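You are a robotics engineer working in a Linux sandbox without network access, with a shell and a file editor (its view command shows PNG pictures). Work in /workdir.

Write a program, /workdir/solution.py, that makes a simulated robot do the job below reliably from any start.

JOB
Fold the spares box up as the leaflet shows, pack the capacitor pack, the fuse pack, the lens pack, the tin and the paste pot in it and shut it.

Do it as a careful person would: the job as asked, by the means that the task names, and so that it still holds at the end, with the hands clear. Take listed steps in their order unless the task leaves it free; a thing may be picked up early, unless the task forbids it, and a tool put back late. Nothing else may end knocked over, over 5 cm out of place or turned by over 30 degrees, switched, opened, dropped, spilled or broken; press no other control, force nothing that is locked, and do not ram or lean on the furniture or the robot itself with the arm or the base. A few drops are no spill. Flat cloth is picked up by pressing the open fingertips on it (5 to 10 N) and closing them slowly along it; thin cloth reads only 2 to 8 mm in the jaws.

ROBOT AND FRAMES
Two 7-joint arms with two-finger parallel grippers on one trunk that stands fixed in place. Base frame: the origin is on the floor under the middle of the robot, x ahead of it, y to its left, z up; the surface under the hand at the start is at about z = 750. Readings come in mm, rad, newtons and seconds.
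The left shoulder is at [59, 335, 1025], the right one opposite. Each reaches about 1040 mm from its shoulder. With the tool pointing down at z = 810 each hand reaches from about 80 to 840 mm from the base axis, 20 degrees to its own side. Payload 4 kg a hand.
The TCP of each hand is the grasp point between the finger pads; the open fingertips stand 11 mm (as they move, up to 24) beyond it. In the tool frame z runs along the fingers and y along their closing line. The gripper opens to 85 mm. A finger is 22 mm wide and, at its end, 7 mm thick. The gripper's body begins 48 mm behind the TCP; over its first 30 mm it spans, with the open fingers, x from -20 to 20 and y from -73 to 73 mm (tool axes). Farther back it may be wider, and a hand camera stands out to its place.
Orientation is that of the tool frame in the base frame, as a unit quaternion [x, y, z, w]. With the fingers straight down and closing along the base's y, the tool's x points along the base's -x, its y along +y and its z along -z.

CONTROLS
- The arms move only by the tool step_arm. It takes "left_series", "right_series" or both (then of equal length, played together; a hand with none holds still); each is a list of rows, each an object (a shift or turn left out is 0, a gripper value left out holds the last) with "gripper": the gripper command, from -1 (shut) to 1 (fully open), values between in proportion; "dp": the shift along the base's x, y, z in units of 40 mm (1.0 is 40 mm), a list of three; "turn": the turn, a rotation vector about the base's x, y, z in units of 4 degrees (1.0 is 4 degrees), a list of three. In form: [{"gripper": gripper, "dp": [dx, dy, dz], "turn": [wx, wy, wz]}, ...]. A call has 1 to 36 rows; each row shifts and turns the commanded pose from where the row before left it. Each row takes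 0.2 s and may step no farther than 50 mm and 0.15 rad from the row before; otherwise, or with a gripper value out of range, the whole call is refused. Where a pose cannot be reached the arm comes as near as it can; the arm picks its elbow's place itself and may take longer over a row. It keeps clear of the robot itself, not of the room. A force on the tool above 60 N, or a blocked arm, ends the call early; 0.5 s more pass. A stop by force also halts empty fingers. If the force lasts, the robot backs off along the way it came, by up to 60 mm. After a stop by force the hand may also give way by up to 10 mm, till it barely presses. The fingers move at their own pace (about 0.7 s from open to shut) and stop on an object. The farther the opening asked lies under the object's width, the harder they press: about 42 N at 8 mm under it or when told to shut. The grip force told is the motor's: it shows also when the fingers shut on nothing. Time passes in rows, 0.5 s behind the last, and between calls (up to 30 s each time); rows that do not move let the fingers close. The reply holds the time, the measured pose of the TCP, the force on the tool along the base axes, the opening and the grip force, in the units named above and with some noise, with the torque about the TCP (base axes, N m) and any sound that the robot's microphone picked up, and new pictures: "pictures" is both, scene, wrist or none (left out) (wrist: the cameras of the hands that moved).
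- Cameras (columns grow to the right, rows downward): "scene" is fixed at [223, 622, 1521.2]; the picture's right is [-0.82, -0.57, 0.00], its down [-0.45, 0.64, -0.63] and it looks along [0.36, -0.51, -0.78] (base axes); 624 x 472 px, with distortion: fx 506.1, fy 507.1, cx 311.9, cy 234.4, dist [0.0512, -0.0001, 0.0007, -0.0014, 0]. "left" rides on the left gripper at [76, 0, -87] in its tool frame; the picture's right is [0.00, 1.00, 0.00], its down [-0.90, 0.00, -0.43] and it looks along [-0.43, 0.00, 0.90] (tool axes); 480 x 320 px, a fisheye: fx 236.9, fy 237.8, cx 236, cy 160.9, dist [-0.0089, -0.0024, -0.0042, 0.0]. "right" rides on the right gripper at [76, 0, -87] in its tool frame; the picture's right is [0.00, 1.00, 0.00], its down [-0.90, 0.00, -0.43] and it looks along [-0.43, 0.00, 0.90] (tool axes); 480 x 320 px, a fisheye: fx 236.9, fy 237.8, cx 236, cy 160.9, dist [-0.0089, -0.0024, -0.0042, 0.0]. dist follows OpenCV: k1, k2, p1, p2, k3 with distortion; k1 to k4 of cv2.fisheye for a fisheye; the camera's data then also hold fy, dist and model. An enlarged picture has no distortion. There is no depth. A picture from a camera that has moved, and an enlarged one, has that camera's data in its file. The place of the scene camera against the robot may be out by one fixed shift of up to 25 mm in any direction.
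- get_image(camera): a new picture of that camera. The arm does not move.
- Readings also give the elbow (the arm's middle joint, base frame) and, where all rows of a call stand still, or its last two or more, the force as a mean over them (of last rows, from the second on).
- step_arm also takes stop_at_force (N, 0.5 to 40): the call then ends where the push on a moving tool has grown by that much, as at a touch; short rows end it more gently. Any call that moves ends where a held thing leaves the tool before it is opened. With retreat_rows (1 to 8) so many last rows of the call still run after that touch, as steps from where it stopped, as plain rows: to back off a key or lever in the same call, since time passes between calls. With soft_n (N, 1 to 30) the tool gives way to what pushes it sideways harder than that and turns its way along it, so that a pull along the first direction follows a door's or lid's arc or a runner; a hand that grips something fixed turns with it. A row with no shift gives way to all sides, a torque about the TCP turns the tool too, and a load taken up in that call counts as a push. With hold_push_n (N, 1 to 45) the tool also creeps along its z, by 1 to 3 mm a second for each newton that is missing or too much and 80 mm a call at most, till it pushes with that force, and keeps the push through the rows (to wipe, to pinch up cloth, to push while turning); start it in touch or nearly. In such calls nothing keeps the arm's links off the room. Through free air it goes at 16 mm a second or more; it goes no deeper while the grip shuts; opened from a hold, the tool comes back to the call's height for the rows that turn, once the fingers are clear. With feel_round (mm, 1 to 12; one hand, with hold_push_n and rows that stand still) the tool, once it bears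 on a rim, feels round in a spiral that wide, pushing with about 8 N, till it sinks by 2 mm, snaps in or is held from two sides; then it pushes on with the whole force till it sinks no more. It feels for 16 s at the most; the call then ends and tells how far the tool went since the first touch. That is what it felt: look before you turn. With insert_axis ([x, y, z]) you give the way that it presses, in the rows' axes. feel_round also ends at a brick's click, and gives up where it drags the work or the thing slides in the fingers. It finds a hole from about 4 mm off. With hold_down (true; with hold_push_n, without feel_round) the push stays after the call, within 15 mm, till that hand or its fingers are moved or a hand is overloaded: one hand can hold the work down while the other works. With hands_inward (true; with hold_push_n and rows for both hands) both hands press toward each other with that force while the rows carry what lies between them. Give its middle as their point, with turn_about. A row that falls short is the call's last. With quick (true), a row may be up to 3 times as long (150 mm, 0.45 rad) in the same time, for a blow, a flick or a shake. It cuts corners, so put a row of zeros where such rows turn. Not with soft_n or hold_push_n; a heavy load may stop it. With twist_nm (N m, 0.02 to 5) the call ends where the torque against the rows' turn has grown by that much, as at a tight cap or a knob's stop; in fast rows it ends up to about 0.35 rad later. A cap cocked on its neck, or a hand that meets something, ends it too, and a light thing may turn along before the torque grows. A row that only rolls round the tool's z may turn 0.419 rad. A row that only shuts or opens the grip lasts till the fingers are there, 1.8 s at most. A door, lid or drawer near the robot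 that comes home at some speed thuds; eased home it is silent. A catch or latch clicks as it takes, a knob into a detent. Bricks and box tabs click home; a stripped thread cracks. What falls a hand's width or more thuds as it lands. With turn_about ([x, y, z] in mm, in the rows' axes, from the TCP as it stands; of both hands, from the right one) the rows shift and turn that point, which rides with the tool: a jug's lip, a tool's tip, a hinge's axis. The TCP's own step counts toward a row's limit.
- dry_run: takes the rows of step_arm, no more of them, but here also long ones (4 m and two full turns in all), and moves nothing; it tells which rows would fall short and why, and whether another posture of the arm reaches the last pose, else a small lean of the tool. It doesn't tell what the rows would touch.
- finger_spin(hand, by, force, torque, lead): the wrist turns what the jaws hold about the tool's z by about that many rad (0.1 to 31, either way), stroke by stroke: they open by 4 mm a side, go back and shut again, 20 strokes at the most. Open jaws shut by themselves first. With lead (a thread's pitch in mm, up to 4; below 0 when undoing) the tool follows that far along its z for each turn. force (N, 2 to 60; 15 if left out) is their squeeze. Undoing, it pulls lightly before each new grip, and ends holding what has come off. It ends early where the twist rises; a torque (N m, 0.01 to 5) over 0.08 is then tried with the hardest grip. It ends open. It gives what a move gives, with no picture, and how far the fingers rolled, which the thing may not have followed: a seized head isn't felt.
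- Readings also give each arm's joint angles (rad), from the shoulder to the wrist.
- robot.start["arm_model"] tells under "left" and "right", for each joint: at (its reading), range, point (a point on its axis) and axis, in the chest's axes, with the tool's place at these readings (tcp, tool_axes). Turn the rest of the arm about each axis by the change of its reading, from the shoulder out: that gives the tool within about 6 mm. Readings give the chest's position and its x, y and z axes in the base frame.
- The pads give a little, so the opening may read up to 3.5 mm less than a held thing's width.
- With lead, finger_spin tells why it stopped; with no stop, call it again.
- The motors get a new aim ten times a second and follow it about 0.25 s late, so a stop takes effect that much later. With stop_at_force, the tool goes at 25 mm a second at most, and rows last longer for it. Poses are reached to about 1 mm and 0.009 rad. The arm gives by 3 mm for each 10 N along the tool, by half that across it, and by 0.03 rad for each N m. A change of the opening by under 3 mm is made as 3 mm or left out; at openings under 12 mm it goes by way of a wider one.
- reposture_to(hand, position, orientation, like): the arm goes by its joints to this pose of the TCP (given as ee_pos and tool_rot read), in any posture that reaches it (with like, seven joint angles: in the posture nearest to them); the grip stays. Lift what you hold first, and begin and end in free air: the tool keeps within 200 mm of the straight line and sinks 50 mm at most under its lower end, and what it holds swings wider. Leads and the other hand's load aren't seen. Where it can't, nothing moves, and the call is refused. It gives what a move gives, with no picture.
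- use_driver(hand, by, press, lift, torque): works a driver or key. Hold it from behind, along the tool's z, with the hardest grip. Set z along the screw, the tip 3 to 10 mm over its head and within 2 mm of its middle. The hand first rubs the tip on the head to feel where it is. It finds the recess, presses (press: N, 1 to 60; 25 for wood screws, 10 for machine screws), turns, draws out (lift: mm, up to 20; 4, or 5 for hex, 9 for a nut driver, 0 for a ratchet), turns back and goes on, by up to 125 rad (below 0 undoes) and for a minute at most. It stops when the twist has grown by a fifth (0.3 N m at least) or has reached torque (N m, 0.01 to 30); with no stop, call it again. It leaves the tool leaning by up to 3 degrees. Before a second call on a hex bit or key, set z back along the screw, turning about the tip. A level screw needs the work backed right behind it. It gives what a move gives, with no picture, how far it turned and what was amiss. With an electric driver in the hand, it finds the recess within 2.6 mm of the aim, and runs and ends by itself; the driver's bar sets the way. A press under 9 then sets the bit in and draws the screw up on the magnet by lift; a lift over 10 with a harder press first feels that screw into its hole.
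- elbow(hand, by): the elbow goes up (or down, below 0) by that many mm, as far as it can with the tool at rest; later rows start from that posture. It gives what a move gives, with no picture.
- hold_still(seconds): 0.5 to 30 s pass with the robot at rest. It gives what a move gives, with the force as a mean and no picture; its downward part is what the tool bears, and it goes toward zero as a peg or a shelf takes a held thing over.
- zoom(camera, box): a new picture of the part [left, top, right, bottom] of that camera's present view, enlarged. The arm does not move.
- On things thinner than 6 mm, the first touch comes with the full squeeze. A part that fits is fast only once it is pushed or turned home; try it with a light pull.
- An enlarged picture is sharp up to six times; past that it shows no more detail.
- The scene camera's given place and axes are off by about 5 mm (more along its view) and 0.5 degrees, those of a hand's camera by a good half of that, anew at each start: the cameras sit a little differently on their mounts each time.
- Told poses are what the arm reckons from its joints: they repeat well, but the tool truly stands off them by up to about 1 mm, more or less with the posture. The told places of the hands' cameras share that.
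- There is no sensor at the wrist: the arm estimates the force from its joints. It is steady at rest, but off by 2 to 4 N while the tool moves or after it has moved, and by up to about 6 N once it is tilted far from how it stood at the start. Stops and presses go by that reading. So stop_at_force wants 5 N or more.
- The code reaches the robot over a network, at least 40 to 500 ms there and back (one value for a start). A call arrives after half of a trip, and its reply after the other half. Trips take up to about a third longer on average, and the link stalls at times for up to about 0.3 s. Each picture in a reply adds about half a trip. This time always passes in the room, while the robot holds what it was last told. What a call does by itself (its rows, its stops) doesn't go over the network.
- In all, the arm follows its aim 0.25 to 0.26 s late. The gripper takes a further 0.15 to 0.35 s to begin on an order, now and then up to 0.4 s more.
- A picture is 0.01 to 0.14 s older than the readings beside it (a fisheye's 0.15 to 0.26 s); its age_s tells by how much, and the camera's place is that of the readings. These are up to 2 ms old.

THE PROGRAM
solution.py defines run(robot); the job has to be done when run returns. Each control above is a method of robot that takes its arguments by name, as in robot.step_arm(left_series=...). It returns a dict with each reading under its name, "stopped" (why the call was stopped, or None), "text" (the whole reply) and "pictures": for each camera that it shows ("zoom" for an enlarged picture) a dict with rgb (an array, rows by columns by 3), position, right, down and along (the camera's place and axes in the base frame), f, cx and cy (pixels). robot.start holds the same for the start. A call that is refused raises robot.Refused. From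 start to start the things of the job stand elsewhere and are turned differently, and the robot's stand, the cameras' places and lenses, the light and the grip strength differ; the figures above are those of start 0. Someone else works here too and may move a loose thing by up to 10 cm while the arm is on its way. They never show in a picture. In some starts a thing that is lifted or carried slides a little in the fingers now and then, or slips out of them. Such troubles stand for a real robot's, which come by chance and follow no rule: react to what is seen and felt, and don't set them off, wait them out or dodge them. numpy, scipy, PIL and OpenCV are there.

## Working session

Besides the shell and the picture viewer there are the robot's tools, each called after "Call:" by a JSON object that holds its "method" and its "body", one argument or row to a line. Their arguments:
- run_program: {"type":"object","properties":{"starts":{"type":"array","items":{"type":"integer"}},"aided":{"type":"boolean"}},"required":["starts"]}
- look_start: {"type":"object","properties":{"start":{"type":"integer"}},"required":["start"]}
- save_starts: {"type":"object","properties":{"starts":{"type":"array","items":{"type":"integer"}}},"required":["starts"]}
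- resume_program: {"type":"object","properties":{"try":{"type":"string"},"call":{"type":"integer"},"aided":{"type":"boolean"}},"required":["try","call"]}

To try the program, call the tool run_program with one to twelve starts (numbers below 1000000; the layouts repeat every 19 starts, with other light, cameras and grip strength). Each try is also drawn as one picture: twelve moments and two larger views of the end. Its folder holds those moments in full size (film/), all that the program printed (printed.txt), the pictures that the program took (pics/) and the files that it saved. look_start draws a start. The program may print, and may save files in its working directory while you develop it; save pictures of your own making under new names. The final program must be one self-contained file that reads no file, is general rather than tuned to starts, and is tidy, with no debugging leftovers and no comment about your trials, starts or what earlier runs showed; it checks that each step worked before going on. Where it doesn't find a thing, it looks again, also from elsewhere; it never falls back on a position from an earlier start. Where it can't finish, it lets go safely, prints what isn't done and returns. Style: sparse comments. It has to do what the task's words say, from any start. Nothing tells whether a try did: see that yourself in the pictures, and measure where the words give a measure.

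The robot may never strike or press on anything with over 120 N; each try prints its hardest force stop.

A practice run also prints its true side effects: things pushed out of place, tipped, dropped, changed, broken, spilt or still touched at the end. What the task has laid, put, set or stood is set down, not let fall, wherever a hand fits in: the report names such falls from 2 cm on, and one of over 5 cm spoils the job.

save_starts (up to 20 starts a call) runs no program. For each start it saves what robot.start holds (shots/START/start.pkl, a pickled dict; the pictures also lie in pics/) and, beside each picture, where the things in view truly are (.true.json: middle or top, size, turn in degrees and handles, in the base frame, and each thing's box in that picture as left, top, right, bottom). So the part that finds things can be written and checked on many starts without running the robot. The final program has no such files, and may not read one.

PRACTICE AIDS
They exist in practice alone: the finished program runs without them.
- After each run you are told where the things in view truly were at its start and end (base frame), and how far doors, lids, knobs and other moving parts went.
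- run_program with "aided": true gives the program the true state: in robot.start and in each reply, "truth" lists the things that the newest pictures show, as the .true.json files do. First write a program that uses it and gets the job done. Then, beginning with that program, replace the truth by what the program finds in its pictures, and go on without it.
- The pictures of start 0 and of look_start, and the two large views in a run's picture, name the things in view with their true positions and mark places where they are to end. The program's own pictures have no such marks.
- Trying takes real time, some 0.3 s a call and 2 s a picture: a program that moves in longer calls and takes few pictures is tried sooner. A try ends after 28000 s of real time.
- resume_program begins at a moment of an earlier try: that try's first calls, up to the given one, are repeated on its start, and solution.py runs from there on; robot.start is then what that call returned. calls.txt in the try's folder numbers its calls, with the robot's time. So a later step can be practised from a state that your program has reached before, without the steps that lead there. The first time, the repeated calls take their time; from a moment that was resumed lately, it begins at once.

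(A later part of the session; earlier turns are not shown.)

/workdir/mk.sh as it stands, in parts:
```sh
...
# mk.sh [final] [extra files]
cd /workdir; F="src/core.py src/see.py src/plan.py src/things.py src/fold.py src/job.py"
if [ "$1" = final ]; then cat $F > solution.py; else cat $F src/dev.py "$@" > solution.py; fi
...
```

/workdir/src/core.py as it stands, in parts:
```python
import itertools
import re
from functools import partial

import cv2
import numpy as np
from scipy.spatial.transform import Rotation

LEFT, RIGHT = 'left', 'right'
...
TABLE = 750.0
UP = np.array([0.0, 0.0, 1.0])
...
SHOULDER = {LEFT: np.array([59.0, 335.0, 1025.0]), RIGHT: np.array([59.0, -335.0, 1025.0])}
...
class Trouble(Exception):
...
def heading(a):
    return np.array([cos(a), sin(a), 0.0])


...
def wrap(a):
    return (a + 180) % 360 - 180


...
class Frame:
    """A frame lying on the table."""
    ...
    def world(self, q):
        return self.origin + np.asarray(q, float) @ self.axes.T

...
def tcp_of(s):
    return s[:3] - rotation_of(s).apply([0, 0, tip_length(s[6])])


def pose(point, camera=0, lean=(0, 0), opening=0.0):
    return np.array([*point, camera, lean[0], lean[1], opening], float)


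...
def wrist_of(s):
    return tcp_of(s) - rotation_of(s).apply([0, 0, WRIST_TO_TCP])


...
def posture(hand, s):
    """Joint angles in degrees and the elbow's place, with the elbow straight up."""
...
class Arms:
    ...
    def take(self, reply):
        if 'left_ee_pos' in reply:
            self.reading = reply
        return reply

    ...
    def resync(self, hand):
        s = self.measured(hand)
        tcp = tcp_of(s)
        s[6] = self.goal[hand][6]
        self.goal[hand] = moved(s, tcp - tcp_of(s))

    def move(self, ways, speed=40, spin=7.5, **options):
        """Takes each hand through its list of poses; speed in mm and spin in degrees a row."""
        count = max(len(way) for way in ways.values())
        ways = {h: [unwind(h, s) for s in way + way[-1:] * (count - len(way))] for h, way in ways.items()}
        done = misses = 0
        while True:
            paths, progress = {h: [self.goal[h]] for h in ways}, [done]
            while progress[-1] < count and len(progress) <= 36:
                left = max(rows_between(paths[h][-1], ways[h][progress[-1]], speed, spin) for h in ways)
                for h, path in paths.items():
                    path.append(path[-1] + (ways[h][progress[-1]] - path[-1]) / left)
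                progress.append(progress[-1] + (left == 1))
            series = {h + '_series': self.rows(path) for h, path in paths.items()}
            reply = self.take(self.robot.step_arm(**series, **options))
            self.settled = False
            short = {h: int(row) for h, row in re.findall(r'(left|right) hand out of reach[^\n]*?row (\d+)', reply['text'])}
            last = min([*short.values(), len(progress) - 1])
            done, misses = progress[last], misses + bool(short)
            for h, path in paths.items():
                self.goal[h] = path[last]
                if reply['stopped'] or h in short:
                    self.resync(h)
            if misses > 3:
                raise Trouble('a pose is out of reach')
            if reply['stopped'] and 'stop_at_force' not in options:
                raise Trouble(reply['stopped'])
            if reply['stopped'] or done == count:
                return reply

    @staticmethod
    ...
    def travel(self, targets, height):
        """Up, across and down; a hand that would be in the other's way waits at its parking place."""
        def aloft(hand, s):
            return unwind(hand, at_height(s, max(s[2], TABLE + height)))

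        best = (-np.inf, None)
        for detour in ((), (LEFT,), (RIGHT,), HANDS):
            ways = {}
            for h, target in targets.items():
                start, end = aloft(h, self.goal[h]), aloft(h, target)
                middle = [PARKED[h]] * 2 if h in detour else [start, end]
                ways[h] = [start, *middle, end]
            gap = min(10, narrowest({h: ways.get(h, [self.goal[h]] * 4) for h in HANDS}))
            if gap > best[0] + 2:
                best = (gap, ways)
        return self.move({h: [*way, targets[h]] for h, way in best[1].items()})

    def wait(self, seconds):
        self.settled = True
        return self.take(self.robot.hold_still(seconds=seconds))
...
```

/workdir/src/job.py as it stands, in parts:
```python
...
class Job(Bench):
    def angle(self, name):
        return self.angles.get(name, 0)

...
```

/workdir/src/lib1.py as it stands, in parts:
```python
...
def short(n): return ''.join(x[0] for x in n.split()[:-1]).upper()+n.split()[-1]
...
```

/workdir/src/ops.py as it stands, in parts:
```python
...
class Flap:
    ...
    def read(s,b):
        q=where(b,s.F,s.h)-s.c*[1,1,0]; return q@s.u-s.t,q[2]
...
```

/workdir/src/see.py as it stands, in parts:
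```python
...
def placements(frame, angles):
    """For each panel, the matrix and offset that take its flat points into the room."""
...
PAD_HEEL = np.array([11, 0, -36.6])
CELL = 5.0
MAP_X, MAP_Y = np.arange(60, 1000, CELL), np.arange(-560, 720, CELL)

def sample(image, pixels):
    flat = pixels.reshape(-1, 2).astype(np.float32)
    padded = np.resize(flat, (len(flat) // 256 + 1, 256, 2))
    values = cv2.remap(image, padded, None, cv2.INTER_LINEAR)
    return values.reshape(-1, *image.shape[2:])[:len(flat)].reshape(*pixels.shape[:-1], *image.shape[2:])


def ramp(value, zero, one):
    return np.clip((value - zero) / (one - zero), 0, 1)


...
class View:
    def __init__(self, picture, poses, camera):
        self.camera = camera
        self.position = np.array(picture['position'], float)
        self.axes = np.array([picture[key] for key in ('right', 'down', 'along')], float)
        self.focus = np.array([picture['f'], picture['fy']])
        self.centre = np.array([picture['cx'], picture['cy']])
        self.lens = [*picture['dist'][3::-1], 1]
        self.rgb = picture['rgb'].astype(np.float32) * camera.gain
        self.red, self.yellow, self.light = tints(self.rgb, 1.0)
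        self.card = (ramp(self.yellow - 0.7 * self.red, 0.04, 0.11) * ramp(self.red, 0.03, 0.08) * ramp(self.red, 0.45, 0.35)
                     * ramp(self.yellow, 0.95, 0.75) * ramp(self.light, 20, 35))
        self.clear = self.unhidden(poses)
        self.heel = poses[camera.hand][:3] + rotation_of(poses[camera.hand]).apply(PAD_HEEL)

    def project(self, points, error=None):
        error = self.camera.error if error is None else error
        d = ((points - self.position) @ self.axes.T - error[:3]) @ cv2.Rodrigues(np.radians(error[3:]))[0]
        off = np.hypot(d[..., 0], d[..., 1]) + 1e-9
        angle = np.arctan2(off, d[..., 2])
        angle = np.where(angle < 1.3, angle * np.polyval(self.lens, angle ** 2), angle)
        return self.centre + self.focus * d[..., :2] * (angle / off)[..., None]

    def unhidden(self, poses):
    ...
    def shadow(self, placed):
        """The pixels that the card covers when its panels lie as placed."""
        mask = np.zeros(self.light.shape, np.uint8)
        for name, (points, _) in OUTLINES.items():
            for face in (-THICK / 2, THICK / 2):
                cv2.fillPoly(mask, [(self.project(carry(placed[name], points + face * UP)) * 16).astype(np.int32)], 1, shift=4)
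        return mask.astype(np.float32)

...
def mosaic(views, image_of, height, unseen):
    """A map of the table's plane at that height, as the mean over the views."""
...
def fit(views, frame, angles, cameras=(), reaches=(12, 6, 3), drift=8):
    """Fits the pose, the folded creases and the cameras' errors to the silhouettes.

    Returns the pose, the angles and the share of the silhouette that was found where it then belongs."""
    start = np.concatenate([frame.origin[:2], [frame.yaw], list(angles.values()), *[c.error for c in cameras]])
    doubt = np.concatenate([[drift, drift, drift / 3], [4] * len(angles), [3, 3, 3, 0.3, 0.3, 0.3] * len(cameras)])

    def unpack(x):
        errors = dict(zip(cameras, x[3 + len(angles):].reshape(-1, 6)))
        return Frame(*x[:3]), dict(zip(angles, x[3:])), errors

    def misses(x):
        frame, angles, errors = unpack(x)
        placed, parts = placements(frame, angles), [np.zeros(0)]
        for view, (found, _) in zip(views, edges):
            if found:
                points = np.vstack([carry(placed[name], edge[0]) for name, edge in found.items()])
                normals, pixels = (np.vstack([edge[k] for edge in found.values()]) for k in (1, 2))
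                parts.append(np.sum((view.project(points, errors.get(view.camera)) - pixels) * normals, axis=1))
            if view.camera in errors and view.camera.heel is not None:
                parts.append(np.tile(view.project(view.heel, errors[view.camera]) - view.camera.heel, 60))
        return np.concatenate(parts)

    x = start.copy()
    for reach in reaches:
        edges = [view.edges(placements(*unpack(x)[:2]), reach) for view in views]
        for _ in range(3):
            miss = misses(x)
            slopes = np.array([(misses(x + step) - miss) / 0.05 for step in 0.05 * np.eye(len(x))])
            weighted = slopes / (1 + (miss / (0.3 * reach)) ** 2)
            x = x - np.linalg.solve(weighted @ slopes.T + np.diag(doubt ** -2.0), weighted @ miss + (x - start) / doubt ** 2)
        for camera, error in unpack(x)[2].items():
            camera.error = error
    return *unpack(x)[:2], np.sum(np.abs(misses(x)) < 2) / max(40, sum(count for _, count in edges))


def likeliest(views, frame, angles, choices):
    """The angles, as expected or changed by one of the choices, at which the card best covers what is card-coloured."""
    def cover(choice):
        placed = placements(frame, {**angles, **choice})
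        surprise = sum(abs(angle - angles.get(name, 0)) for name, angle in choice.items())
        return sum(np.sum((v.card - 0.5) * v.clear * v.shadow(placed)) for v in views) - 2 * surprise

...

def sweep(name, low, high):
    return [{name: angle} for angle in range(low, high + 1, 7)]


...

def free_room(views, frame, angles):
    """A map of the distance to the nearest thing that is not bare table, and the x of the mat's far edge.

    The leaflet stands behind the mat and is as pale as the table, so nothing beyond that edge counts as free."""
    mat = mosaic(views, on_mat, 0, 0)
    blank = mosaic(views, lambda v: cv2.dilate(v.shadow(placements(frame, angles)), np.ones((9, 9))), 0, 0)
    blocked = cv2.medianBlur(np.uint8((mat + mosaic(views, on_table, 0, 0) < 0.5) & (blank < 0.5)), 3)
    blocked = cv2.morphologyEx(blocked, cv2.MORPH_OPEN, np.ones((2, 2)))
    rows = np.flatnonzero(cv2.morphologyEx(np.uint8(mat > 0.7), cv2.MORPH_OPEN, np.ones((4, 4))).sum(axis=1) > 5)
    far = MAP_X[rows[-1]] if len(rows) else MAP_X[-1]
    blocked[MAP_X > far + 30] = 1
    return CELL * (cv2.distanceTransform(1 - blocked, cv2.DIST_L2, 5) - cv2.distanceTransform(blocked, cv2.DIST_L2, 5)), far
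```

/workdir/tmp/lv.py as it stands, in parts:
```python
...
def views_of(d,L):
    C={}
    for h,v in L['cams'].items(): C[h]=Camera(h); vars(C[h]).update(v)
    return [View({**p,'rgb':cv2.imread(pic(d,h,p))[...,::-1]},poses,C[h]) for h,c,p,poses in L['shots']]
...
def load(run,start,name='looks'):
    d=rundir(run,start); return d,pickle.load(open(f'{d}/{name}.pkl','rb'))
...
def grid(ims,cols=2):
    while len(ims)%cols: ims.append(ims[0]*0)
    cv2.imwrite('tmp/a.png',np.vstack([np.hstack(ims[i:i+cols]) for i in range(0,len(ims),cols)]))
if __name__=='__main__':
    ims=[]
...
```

```bash
cd /workdir && grep -h "TROUBLE" runs/041_*/out.txt | cut -c1-150 | grep -i "tool" | head -3
python3 - <<'E'
import re
def sub(f,a,b,n=1):
    s=open(f).read(); assert s.count(a)>=1,(f,a); open(f,'w').write(s.replace(a,b,n))
C='src/core.py'
sub(C,"import re\nfrom functools","import re\nfrom contextlib import suppress\nfrom functools")
sub(C,'''    def move(self, ways, speed=40''','''    def true_up(self, hand):
        """For a hand at rest in free air: a stop may have left it somewhere else than it was sent."""
        if np.linalg.norm(tcp_of(self.goal[hand]) - self.reading[hand + '_ee_pos']) > 2:
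            self.resync(hand)

    def raise_elbow(self, hand):
        if np.linalg.norm(posture(hand, self.goal[hand])[1] - self.reading[hand + '_elbow']) > 55:
            with suppress(self.robot.Refused):
                self.take(self.robot.elbow(hand=hand, by=300))
                self.settled = False

    def move(self, ways, speed=40''')
sub(C,'''            last = min([*short.values(), len(progress) - 1])
            done, misses = progress[last], misses + bool(short)
''','''            slip = [int(row) - 1 for row in re.findall(r'stopped in row (\\d+)[^\\n]*?left the tool', reply['text'])]
            last = min([*short.values(), *slip, len(progress) - 1])
            done, misses = progress[last], misses + bool(short or slip)
''')
sub(C,'''            if reply['stopped'] and 'stop_at_force' not in options:
                raise Trouble(reply['stopped'])
            if reply['stopped'] or done == count:
                return reply
''','''            stopped = reply['stopped'] and not slip
            if stopped and 'stop_at_force' not in options:
                raise Trouble(reply['stopped'])
            if stopped or done == count:
                return stopped
''')
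sub(C,'''        """Takes each hand through its list of poses; speed in mm and spin in degrees a row."""''','''        """Takes each hand through its list of poses, at that many mm and degrees a row; tells whether a touch ended it."""''')
sub(C,'''        return self.move({h: [*way, targets[h]] for h, way in best[1].items()})
''','''        self.move({h: [*way, targets[h]] for h, way in best[1].items()})
        for hand in targets:
            self.raise_elbow(hand)
''')
S='src/see.py'
sub(S,'''        self.clear = self.unhidden(poses)
''','''        self.clear = self.unhidden(poses)
        lit = self.light[(self.card > 0.5) & (self.clear > 0)]
        self.trust = self.clear * ramp(self.light / (np.percentile(lit, 70) if len(lit) else 1), 0.3, 0.45)
''')
sub(S,"[3, 3, 3, 0.3, 0.3, 0.3] * len(cameras)","[3, 3, 6, 0.3, 0.3, 0.3] * len(cameras)")
sub(S,'''            if view.camera in errors and view.camera.heel is not None:
                parts.append(np.tile(view.project(view.heel, errors[view.camera]) - view.camera.heel, 60))
        return np.concatenate(parts)

    x = start.copy()
''','''        return np.concatenate(parts)

    def strains(x):
        errors = unpack(x)[2]
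        heels = [(v.project(v.heel, errors[v.camera]) - v.camera.heel) / 0.1 for v in views if v.camera in errors and v.camera.heel is not None]
        return np.concatenate([(x - start) / doubt, *heels])

    def linearised(function, x):
        value = function(x)
        return value, np.array([(function(x + step) - value) / 0.05 for step in 0.05 * np.eye(len(x))])

    x = start.copy()
''')
sub(S,'''            miss = misses(x)
            slopes = np.array([(misses(x + step) - miss) / 0.05 for step in 0.05 * np.eye(len(x))])
            weighted = slopes / (1 + (miss / (0.3 * reach)) ** 2)
            x = x - np.linalg.solve(weighted @ slopes.T + np.diag(doubt ** -2.0), weighted @ miss + (x - start) / doubt ** 2)
''','''            (miss, slopes), (strain, springs) = linearised(misses, x), linearised(strains, x)
            weighted = slopes / (1 + (miss / (0.3 * reach)) ** 2)
            x = x - np.linalg.solve(weighted @ slopes.T + springs @ springs.T, weighted @ miss + springs @ strain)
''')
sub(S,"np.sum((v.card - 0.5) * v.clear * v.shadow(placed))","np.sum((v.card - 0.5) * v.trust * v.shadow(placed))")
sub(S,'''def sweep(name, low, high):''','''def interpret(views, frame, angles, doubts, **options):
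    """As fit; each doubt is a list of ways that some of the creases may stand."""
    if doubts:
        frame = fit(views, frame, angles, **options)[0]
    for choices in doubts:
        angles = likeliest(views, frame, angles, choices)
    return fit(views, frame, angles, **options)


def sweep(name, low, high):''')
s=open(S).read(); i=s.index('def free_room')
s=s[:i]+'''class Room:
    """Maps of the distance to the nearest thing on the table (gap), and to that or to the table's near edge (free).

    The leaflet stands behind the mat and is as pale as the table, so nothing beyond the mat's far edge counts as free."""

    def __init__(self, views, frame, angles):
        def distance(blocked):
            return CELL * (cv2.distanceTransform(1 - blocked, cv2.DIST_L2, 5) - cv2.distanceTransform(blocked, cv2.DIST_L2, 5))

        mat = mosaic(views, on_mat, 0, 0)
        blank = mosaic(views, lambda v: cv2.dilate(v.shadow(placements(frame, angles)), np.ones((9, 9))), 0, 0)
        blocked = cv2.medianBlur(np.uint8((mat + mosaic(views, on_table, 0, 0) < 0.5) & (blank < 0.5)), 3)
        blocked = cv2.morphologyEx(blocked, cv2.MORPH_OPEN, np.ones((2, 2)))
        rows = np.flatnonzero(cv2.morphologyEx(np.uint8(mat > 0.7), cv2.MORPH_OPEN, np.ones((4, 4))).sum(axis=1) > 5)
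        self.far = MAP_X[rows[-1]] if len(rows) else MAP_X[-1]
        blocked[MAP_X > self.far + 30] = 1
        self.free = distance(blocked)
        blocked[MAP_X < self.far - MAT] = 0
        self.gap = distance(blocked)
'''
s=s.replace("CELL = 5.0\n","MAT, CELL = 410.0, 5.0\n")
open(S,'w').write(s)
E
cat > tmp/it.py <<'E'
exec(open('/workdir/tmp/lv.py').read().split("if __name__")[0])
ims=[]
for st in (2,9,11,12):
    d,D=load(41,st,'items')
    for L in (D[0],D[1]):
        v=views_of(d,L)[0]; ims.append(cv2.resize(np.uint8(v.rgb[...,::-1].clip(0,255)),None,fx=1.5,fy=1.5,interpolation=cv2.INTER_CUBIC))
grid(ims,2)
print({k:v for k,v in D[1]['truth']['tin'].items()}); print(list(D[0]['truth']))
E
python3 tmp/it.py
```

```text
  TROUBLE c149: stopped in row 5 (left hand): the force on the tool passed its limit at 66 N (the readings are from after the stop); the commanded pos
  TROUBLE c120: stopped in row 5 (left hand): the force on the tool passed its limit at 64 N (the readings are from after the stop); the commanded pos
  TROUBLE c203: stopped in row 5 (left hand): the force on the tool passed its limit at 65 N (the readings are from after the stop); the commanded pos
{'name': 'tin', 'centre': [578.0, -183.0, 764.0], 'size': [34.0, 34.0, 20.0], 'yaw': -179.0, 'tilt': 0, 'foot_top_z': [754.0, 774.0]}
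['capacitor pack', ('front ear', -1), 'inside', ('front ear', 1), ('back ear', -1), ('side', -1), 'black parts tray', ('back ear', 1), ('side', 1), 'tin', 'fuse pack', ('wing', -1), 'lens pack', ('wing', 1), 'paste pot', 'spares box']
```

View /workdir/tmp/a.png

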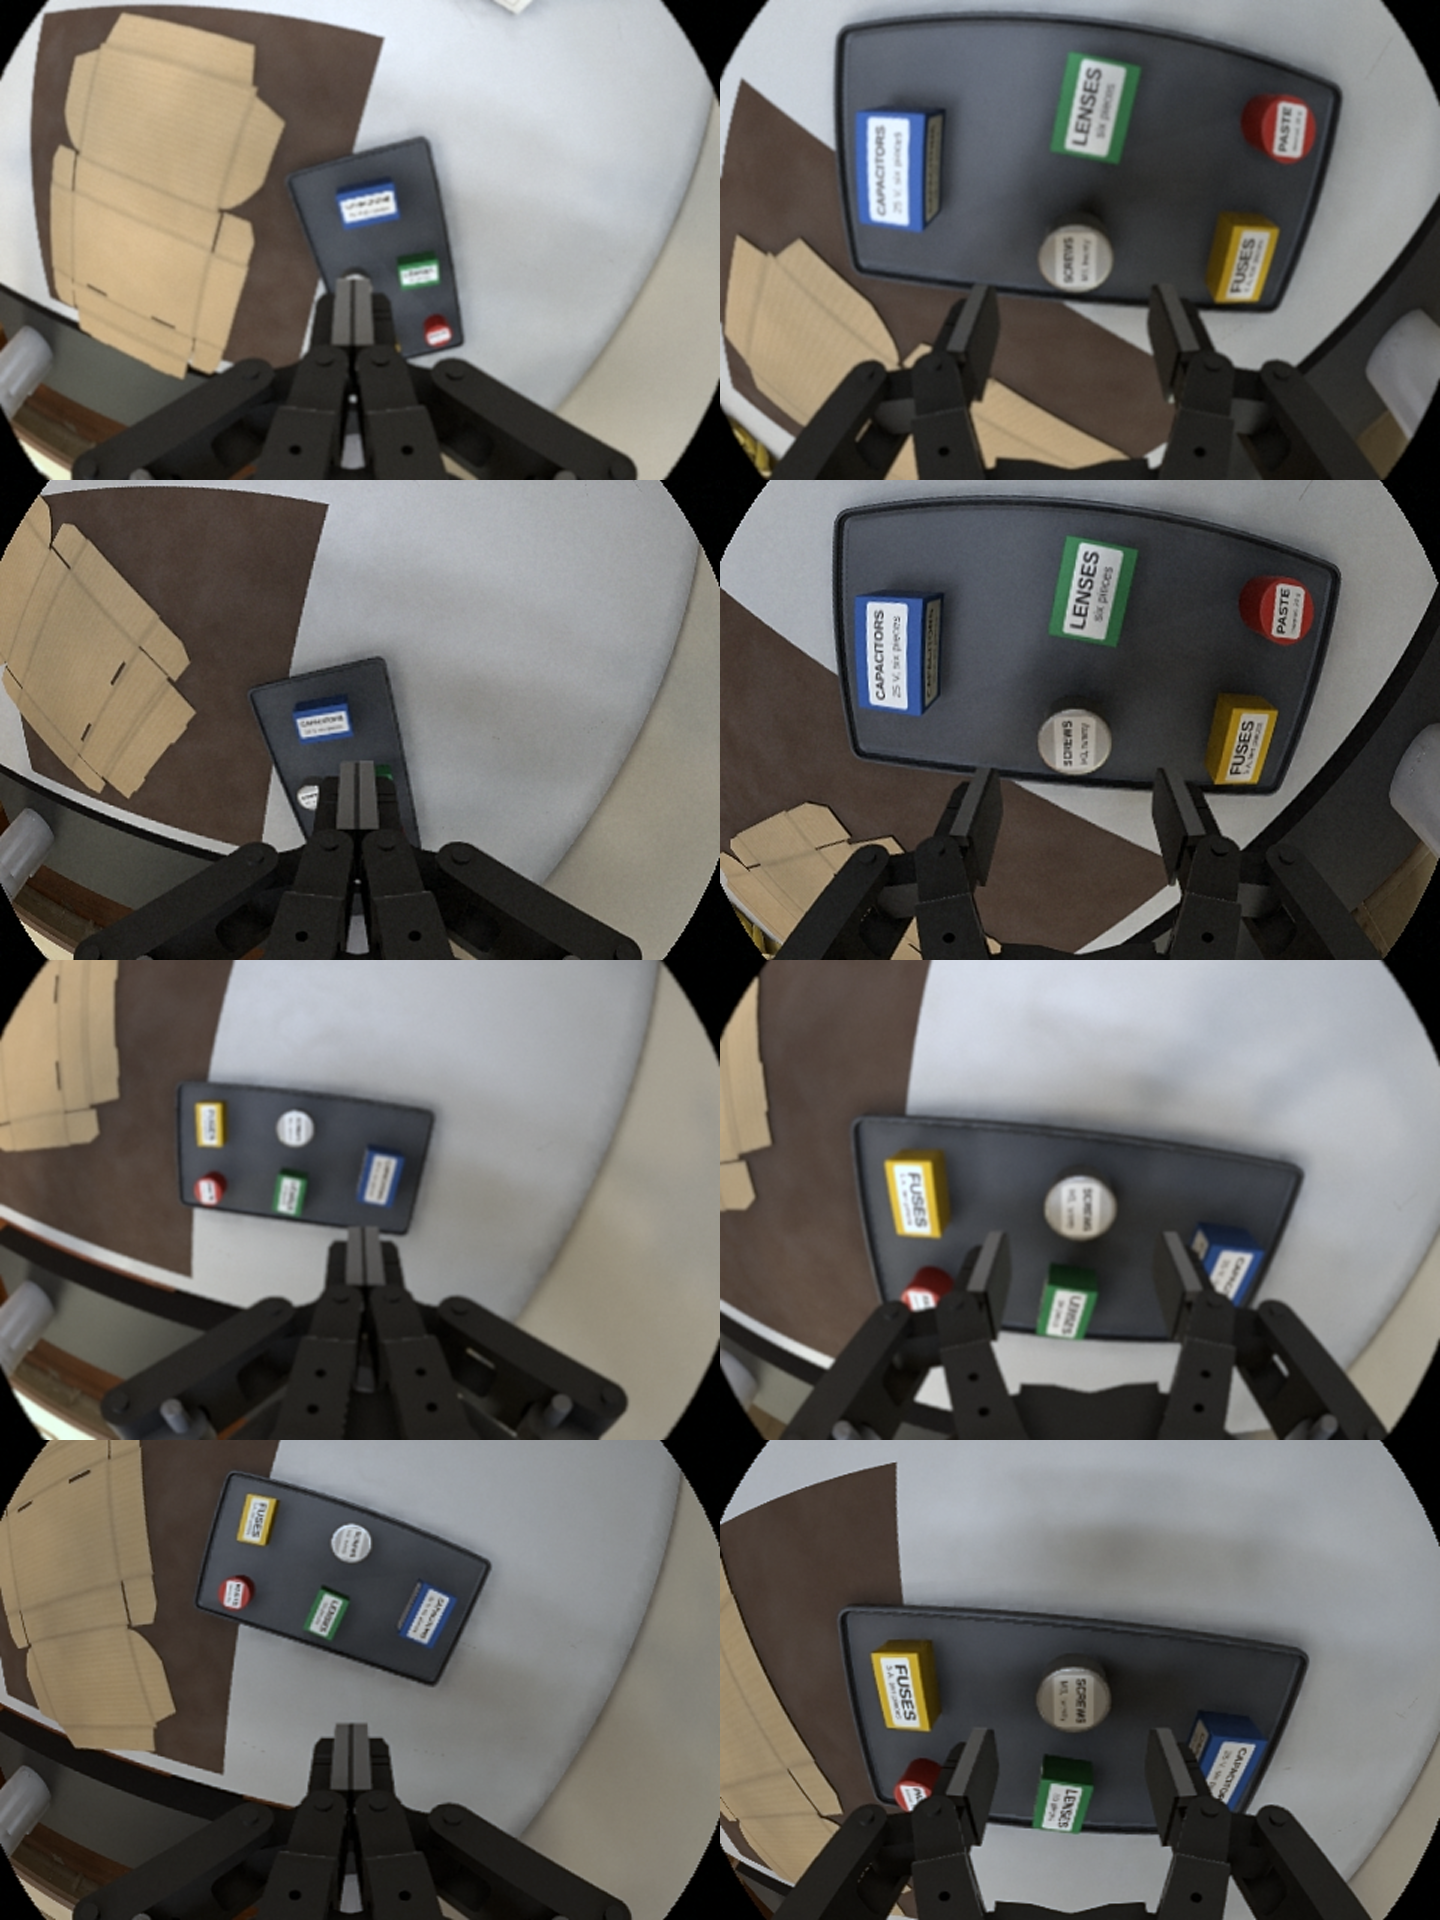

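```bash
cd /workdir && cat > tmp/reach.py <<'E'
exec(open('/workdir/tmp/lv.py').read().split("if __name__")[0])
names=('capacitor pack','fuse pack','lens pack','tin','paste pot')
for n in range(19):
    T={}
    for f in glob.glob(f'shots/{n}/pics/*.true.json'):
        for t in json.load(open(f))['things']: T[t['name']]=t
    print(n,[(*map(int,T[k]['centre'][:2]),int(np.linalg.norm(wrist_of(pose((*T[k]['centre'][:2],762)))-SHOULDER[RIGHT]))) for k in names if k in T])
s=pickle.load(open('shots/0/start.pkl','rb')); print([np.degrees(j['range']).round() for j in s['arm_model']['right']['joints']] if 'joints' in s['arm_model']['right'] else s['arm_model']['right'])
E
python3 tmp/reach.py
```

```text
0 [(531, -96, 533), (702, -119, 681), (615, -61, 623), (618, -128, 600), (699, -50, 704)]
1 [(471, -404, 423), (528, -241, 483), (454, -315, 401), (520, -326, 466), (460, -230, 420)]
2 [(492, -219, 453), (330, -279, 285), (435, -289, 385), (401, -232, 364), (365, -339, 314)]
3 [(403, -184, 382), (575, -163, 548), (475, -129, 469), (495, -193, 463), (554, -97, 553)]
4 [(625, -63, 631), (555, -221, 513), (635, -153, 608), (570, -137, 552), (622, -237, 575)]
5 [(455, -95, 468), (581, -213, 540), (543, -115, 536), (506, -171, 481), (618, -155, 591)]
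6 [(591, -153, 566), (431, -89, 451), (502, -166, 479), (515, -101, 517), (417, -156, 406)]
7 [(548, -220, 507), (705, -146, 676), (600, -145, 577), (639, -200, 599), (665, -90, 657)]
8 [(461, -104, 469), (634, -116, 619), (542, -63, 558), (550, -130, 536), (626, -47, 639)]
9 [(446, -188, 419), (281, -240, 251), (386, -255, 343), (354, -196, 333), (314, -301, 266)]
10 [(701, -226, 655), (591, -93, 588), (616, -195, 578), (659, -144, 633), (546, -145, 527)]
11 [(478, -234, 436), (489, -62, 514), (438, -153, 426), (504, -146, 488), (421, -70, 454)]
12 [(535, -265, 486), (580, -98, 576), (511, -177, 484), (578, -183, 545), (512, -92, 518)]
13 [(484, -84, 498), (487, -257, 440), (531, -162, 507), (465, -175, 442), (555, -244, 509)]
14 [(595, -361, 541), (553, -194, 518), (532, -297, 479), (593, -269, 542), (491, -222, 452)]
15 [(608, -70, 613), (450, -140, 442), (555, -143, 536), (518, -88, 526), (489, -197, 457)]
16 [(548, -224, 506), (711, -282, 657), (637, -207, 596), (626, -273, 574), (722, -214, 677)]
17 [(538, -246, 492), (708, -276, 655), (623, -215, 580), (623, -282, 570), (708, -207, 665)]
18 [(502, -171, 477), (516, -343, 462), (554, -245, 508), (489, -262, 441), (583, -325, 528)]
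{'at': [-0.44925, 0.31433, -1.07687, 1.55561, 0.27716, 1.43571, 2.49757], 'range': [[-3.05433, 3.05433], [-2.19911, 2.19911], [-3.05433, 3.05433], [0.03491, 2.53073], [-3.05433, 3.05433], [-2.04204, 2.04204], [-3.05433, 3.05433]], 'point': [[60.0, -330.0, -128.4], [57.7, -334.8, 0.0], [113.5, -368.8, 200.1], [168.6, -392.0, 401.9], [330.3, -262.9, 376.1], [414.1, -199.7, 362.1], [414.3, -199.2, 194.6]], 'axis': [[0.0, 0.0, 1.0], [0.4343, 0.9008, 0.0], [-0.2785, 0.1343, -0.951], [-0.5484, 0.7907, 0.2722], [-0.7926, -0.5952, 0.1321], [-0.6004, 0.7997, 0.0009], [-0.0015, -0.0023, 1.0]], 'slides': [False, False, False, False, False, False, False], 'tcp': [414.5, -198.9, 52.6], 'tool_axes': [[-1.0, 0.0, -0.0015], [0.0, 1.0, 0.0023], [0.0015, 0.0023, -1.0]]}
```

```bash
cd /workdir && cat > src/things.py <<'E'


# ---------------------------------------------------------------- the things to pack

# name: width, length and height; its place in the box; the ranges of its colour, as tints gives it
THINGS = {
    'capacitor pack': ((34, 52, 26), (-32, 31), ((-3, -0.3), (-3, -0.42))),
    'fuse pack': ((26, 42, 20), (-53, -27), ((0.03, 0.6), (0.95, 5))),
    'lens pack': ((28, 40, 22), (0, -27), ((-4, -0.42), (0.1, 2))),
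    'tin': ((34, 34, 20), (34, 31), None),
    'paste pot': ((30, 30, 24), (53, -27), ((0.75, 5), (-0.5, 0.45))),
}
UNDER_THINGS = 3.5
COMPASS = np.array([heading(a) for a in range(0, 360, 15)])


def is_round(name):
    return THINGS[name][0][0] == THINGS[name][0][1]


def footprint(name):
    """Points round a thing, in its own frame, whose x runs along it."""
    width, length, _ = THINGS[name][0]
    return COMPASS * (1 if is_round(name) else 1 / np.abs(COMPASS).max(axis=1, keepdims=True)) * [length / 2, width / 2, 0]


def coloured(view, name):
    (red_low, red_high), (yellow_low, yellow_high) = THINGS[name][2]
    return ((view.red > red_low) & (view.red < red_high) & (view.yellow > yellow_low) & (view.yellow < yellow_high)
            & (view.rgb.max(axis=2) > 30) & (view.clear > 0))


def spot_coloured(view, name):
    """The places where a patch of the thing's colour has the thing's outline."""
    height = THINGS[name][0][2]
    solid = np.vstack([footprint(name) + z * UP for z in (UNDER_THINGS, UNDER_THINGS + height)])
    count, labels, stats, _ = cv2.connectedComponentsWithStats(np.uint8(coloured(view, name)))
    patches = np.isin(labels, [i for i in range(1, count) if stats[i, cv2.CC_STAT_AREA] > 12])
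    density = cv2.blur(mosaic([view], lambda _: patches, height, 0), (7, 7))
    pixels, found = np.argwhere(patches)[:, ::-1], []
    while density.max() > 0.1 and len(found) < 4:
        i, j = np.unravel_index(density.argmax(), density.shape)
        density[np.hypot(MAP_X[:, None] - MAP_X[i], MAP_Y - MAP_Y[j]) < 50] = 0
        middle = np.array([MAP_X[i], MAP_Y[j], TABLE + height / 2])
        scale = view.focus[0] / np.linalg.norm(middle - view.position)
        extent = (pixels[np.linalg.norm(pixels - view.project(middle), axis=1) < 58 * scale] @ COMPASS[:, :2].T).max(axis=0, initial=-1e3)
        best = min((least_squares(lambda x: ((view.project(Frame(*x).world(solid)) @ COMPASS[:, :2].T).max(axis=0) - extent) / scale,
                                  [*middle[:2], yaw], loss='soft_l1') for yaw in (10, 55, 100, 145)), key=lambda result: result.cost)
        found.append((np.abs(best.fun).mean() * min(1, scale) ** 0.5, Frame(*best.x)))
    return [frame for miss, frame in found if miss < 2.2]


def spot_tin(view):
    """The places where edges form a ring of the tin's size round something colourless."""
    (width, _, height), step = THINGS['tin'][0], 2.0
    span = np.arange(-330, 330, step)
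    grid = np.stack(np.meshgrid(view.position[0] + span, view.position[1] + span, TABLE + UNDER_THINGS + height, indexing='ij'), axis=-1)[:, :, 0]
    pixels = view.project(grid)
    level = np.log(sample(view.light, pixels) + 10)
    slope = np.gradient(level, axis=0) + 1j * np.gradient(level, axis=1)
    edges = slope ** 2 / (np.abs(slope) ** 2 + 0.03 ** 2) * sample(view.clear, pixels)
    offsets = step * (np.arange(-11, 12)[:, None] + 1j * np.arange(-11, 12))
    ring = np.exp(-((np.abs(offsets) - width / 2) / 1.5) ** 2)
    score = fftconvolve(edges, ring * np.exp(-2j * np.angle(offsets)) / ring.sum(), 'same').real
    score[cv2.blur(sample(np.abs(view.red) + np.abs(view.yellow), pixels), (11, 11)) > 0.36] = 0
    peaks = (score > 0.55) & (score == cv2.dilate(score, np.ones((15, 15))))
    return [Frame(x, y, 0) for x, y, _ in grid[peaks][np.argsort(-score[peaks])]]


def spot(view, name):
    return spot_coloured(view, name) if THINGS[name][2] else spot_tin(view)
E
sed -i 's/^from scipy.spatial.transform import Rotation/from scipy.optimize import least_squares\nfrom scipy.signal import fftconvolve\nfrom scipy.spatial.transform import Rotation/' src/core.py
cat > tmp/it.py <<'E'
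exec(open('/workdir/tmp/lv.py').read().split("if __name__")[0])
import time
def report(tag,v,T):
    out=[]
    for n in THINGS:
        r=spot(v,n); t=T.get(n)
        def d(f):
            e=f.origin[:2]-t['centre'][:2]
            return 'FALSE%s'%f.origin[:2].round() if np.abs(e).max()>20 else '%.0f,%.0f'%tuple(e)+('' if is_round(n) else '/%.0f'%(wrap(2*(f.yaw-t['yaw']))/2))
        vis=t and sample(v.clear,v.project(Frame(*t['centre'][:2],t['yaw']).world(footprint(n)+24*UP))).min()>.9
        out.append(n[:3]+' '+(' '.join(map(d,r)) if r and t else 'MISS' if vis else '-'))
    print(tag,' | '.join(out))
if __name__=='__main__':
  for st in (2,9,11,12):
    d,D=load(41,st,'items'); T={}
    for L in D: T.update(L['truth'])
    for i,L in enumerate(D): report((st,i),views_of(d,L)[0],T)
    for i,v in enumerate(views_of(d,load(41,st)[1][0])): report((st,'s',i),v,T)
E
time python3 tmp/it.py
```

```text
(2, 0) cap MISS | fus - | len MISS | tin - | pas -
(2, 1) cap MISS | fus 0,1/3 | len 1,0/-1 | tin 2,1 | pas 1,1
(2, 2) cap MISS | fus MISS | len 2,2/-2 | tin - | pas 2,1
(2, 3) cap MISS | fus MISS | len MISS | tin 1,-1 | pas MISS
(2, 's', 0) cap - | fus - | len - | tin - | pas -
(2, 's', 1) cap - | fus - | len - | tin - | pas -
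(2, 's', 2) cap - | fus FALSE[652. 399.] | len - | tin MISS | pas -
(2, 's', 3) cap MISS | fus - | len MISS | tin 2,1 FALSE[ 437. -289.] | pas -
(2, 's', 4) cap - | fus - | len - | tin - | pas -
(2, 's', 5) cap MISS | fus MISS | len MISS | tin 3,2 FALSE[ 436. -290.] | pas MISS
(9, 0) cap MISS | fus - | len - | tin - | pas -
(9, 1) cap MISS | fus -1,2/1 | len -1,1/-1 | tin -0,2 | pas -2,2
(9, 2) cap MISS | fus -0,5/-2 | len 0,3/-3 | tin - | pas -1,2
(9, 3) cap MISS | fus -1,3/-1 | len MISS | tin 0,0 | pas MISS
(9, 's', 0) cap - | fus - | len - | tin - | pas -
(9, 's', 1) cap - | fus - | len - | tin -0,4 | pas -
(9, 's', 2) cap MISS | fus FALSE[648. 449.] | len - | tin MISS | pas -
(9, 's', 3) cap MISS | fus - | len - | tin - | pas -
(9, 's', 4) cap - | fus - | len - | tin - | pas -
(9, 's', 5) cap MISS | fus MISS | len -3,1/-4 | tin -1,4 FALSE[ 311. -300.] | pas MISS
(11, 0) cap MISS | fus MISS | len MISS | tin 1,0 FALSE[419. -70.] | pas MISS
(11, 1) cap - | fus MISS | len -3,-3/-1 | tin 1,-0 | pas -
(11, 2) cap MISS | fus MISS | len -1,-8/7 | tin 4,-2 | pas -0,-1
(11, 3) cap - | fus -0,-2/-0 | len - | tin 2,-1 | pas -2,-2
(11, 's', 0) cap - | fus - | len - | tin - | pas -
(11, 's', 1) cap MISS | fus MISS | len MISS | tin 1,-1 FALSE[419. -67.] | pas MISS
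(11, 's', 2) cap - | fus MISS | len MISS | tin FALSE[419. -75.] | pas MISS
(11, 's', 3) cap MISS | fus MISS | len - | tin 3,-1 FALSE[421. -73.] | pas MISS
(11, 's', 4) cap - | fus - | len - | tin - | pas -
(11, 's', 5) cap - | fus MISS | len MISS | tin 1,-1 FALSE[421. -77.] | pas MISS
(12, 0) cap MISS | fus MISS | len MISS | tin 1,-0 FALSE[513. -98.] | pas MISS
(12, 1) cap - | fus MISS | len MISS | tin 1,-1 | pas -
(12, 2) cap MISS | fus MISS | len MISS | tin 1,0 | pas -1,-1
(12, 3) cap MISS | fus -0,-1/0 | len - | tin 1,-0 | pas -2,-1
(12, 's', 0) cap - | fus - | len - | tin - | pas -
(12, 's', 1) cap MISS | fus MISS | len MISS | tin 0,0 FALSE[508. -89.] | pas MISS
(12, 's', 2) cap - | fus MISS | len - | tin - | pas MISS
(12, 's', 3) cap MISS | fus MISS | len MISS | tin 1,-0 FALSE[513. -89.] | pas MISS
(12, 's', 4) cap - | fus - | len - | tin - | pas -
(12, 's', 5) cap - | fus MISS | len MISS | tin 0,1 | pas MISS
real	0m11.087s
user	0m10.652s
sys	0m0.438s
```

```bash
cd /workdir && cat > tmp/it2.py <<'E'
exec(open('/workdir/tmp/lv.py').read().split("if __name__")[0])
ims=[]
for st,i in ((2,1),(2,3),(12,0),(11,2)):
    d,D=load(41,st,'items'); v=views_of(d,D[i])[0]
    im=np.uint8(v.rgb[...,::-1].clip(0,255))[:240]
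    m=np.uint8(np.dstack([np.clip(128-100*v.yellow,0,255),np.clip(128-100*v.red,0,255),np.clip(128+100*v.red,0,255)]))[:240]
    k=im.copy()//2
    for n in THINGS:
        if THINGS[n][2]: k[coloured(v,n)[:240]]=255
    ims+=[im,m,k]
    T={}
    for L in D: T.update(L['truth'])
    t=T['capacitor pack']; p=v.project(Frame(*t['centre'][:2],t['yaw']).world(footprint('capacitor pack')*.93+30*UP))
    print(np.round(sample(v.red,p)[::3]*100),np.round(sample(v.yellow,p)[::3]*100))
grid(ims,3)
E
python3 tmp/it2.py
```

```text
[-12. -32. -33. -19. -19. -16. -38. -36.] [-18. -47. -48. -35. -35. -31. -52. -52.]
[-13. -15. -14.  -6. -19. -23. -41. -42.] [-20. -27. -37. -28. -33. -38. -54. -54.]
[-11. -21. -31. -26. -10. -34. -33. -27.] [-22. -35. -46. -42. -17. -49. -49. -42.]
[-16. -18. -13. -14.  -4. -38. -35.  -9.] [-32. -37. -26. -27.  -5. -51. -49. -18.]
```

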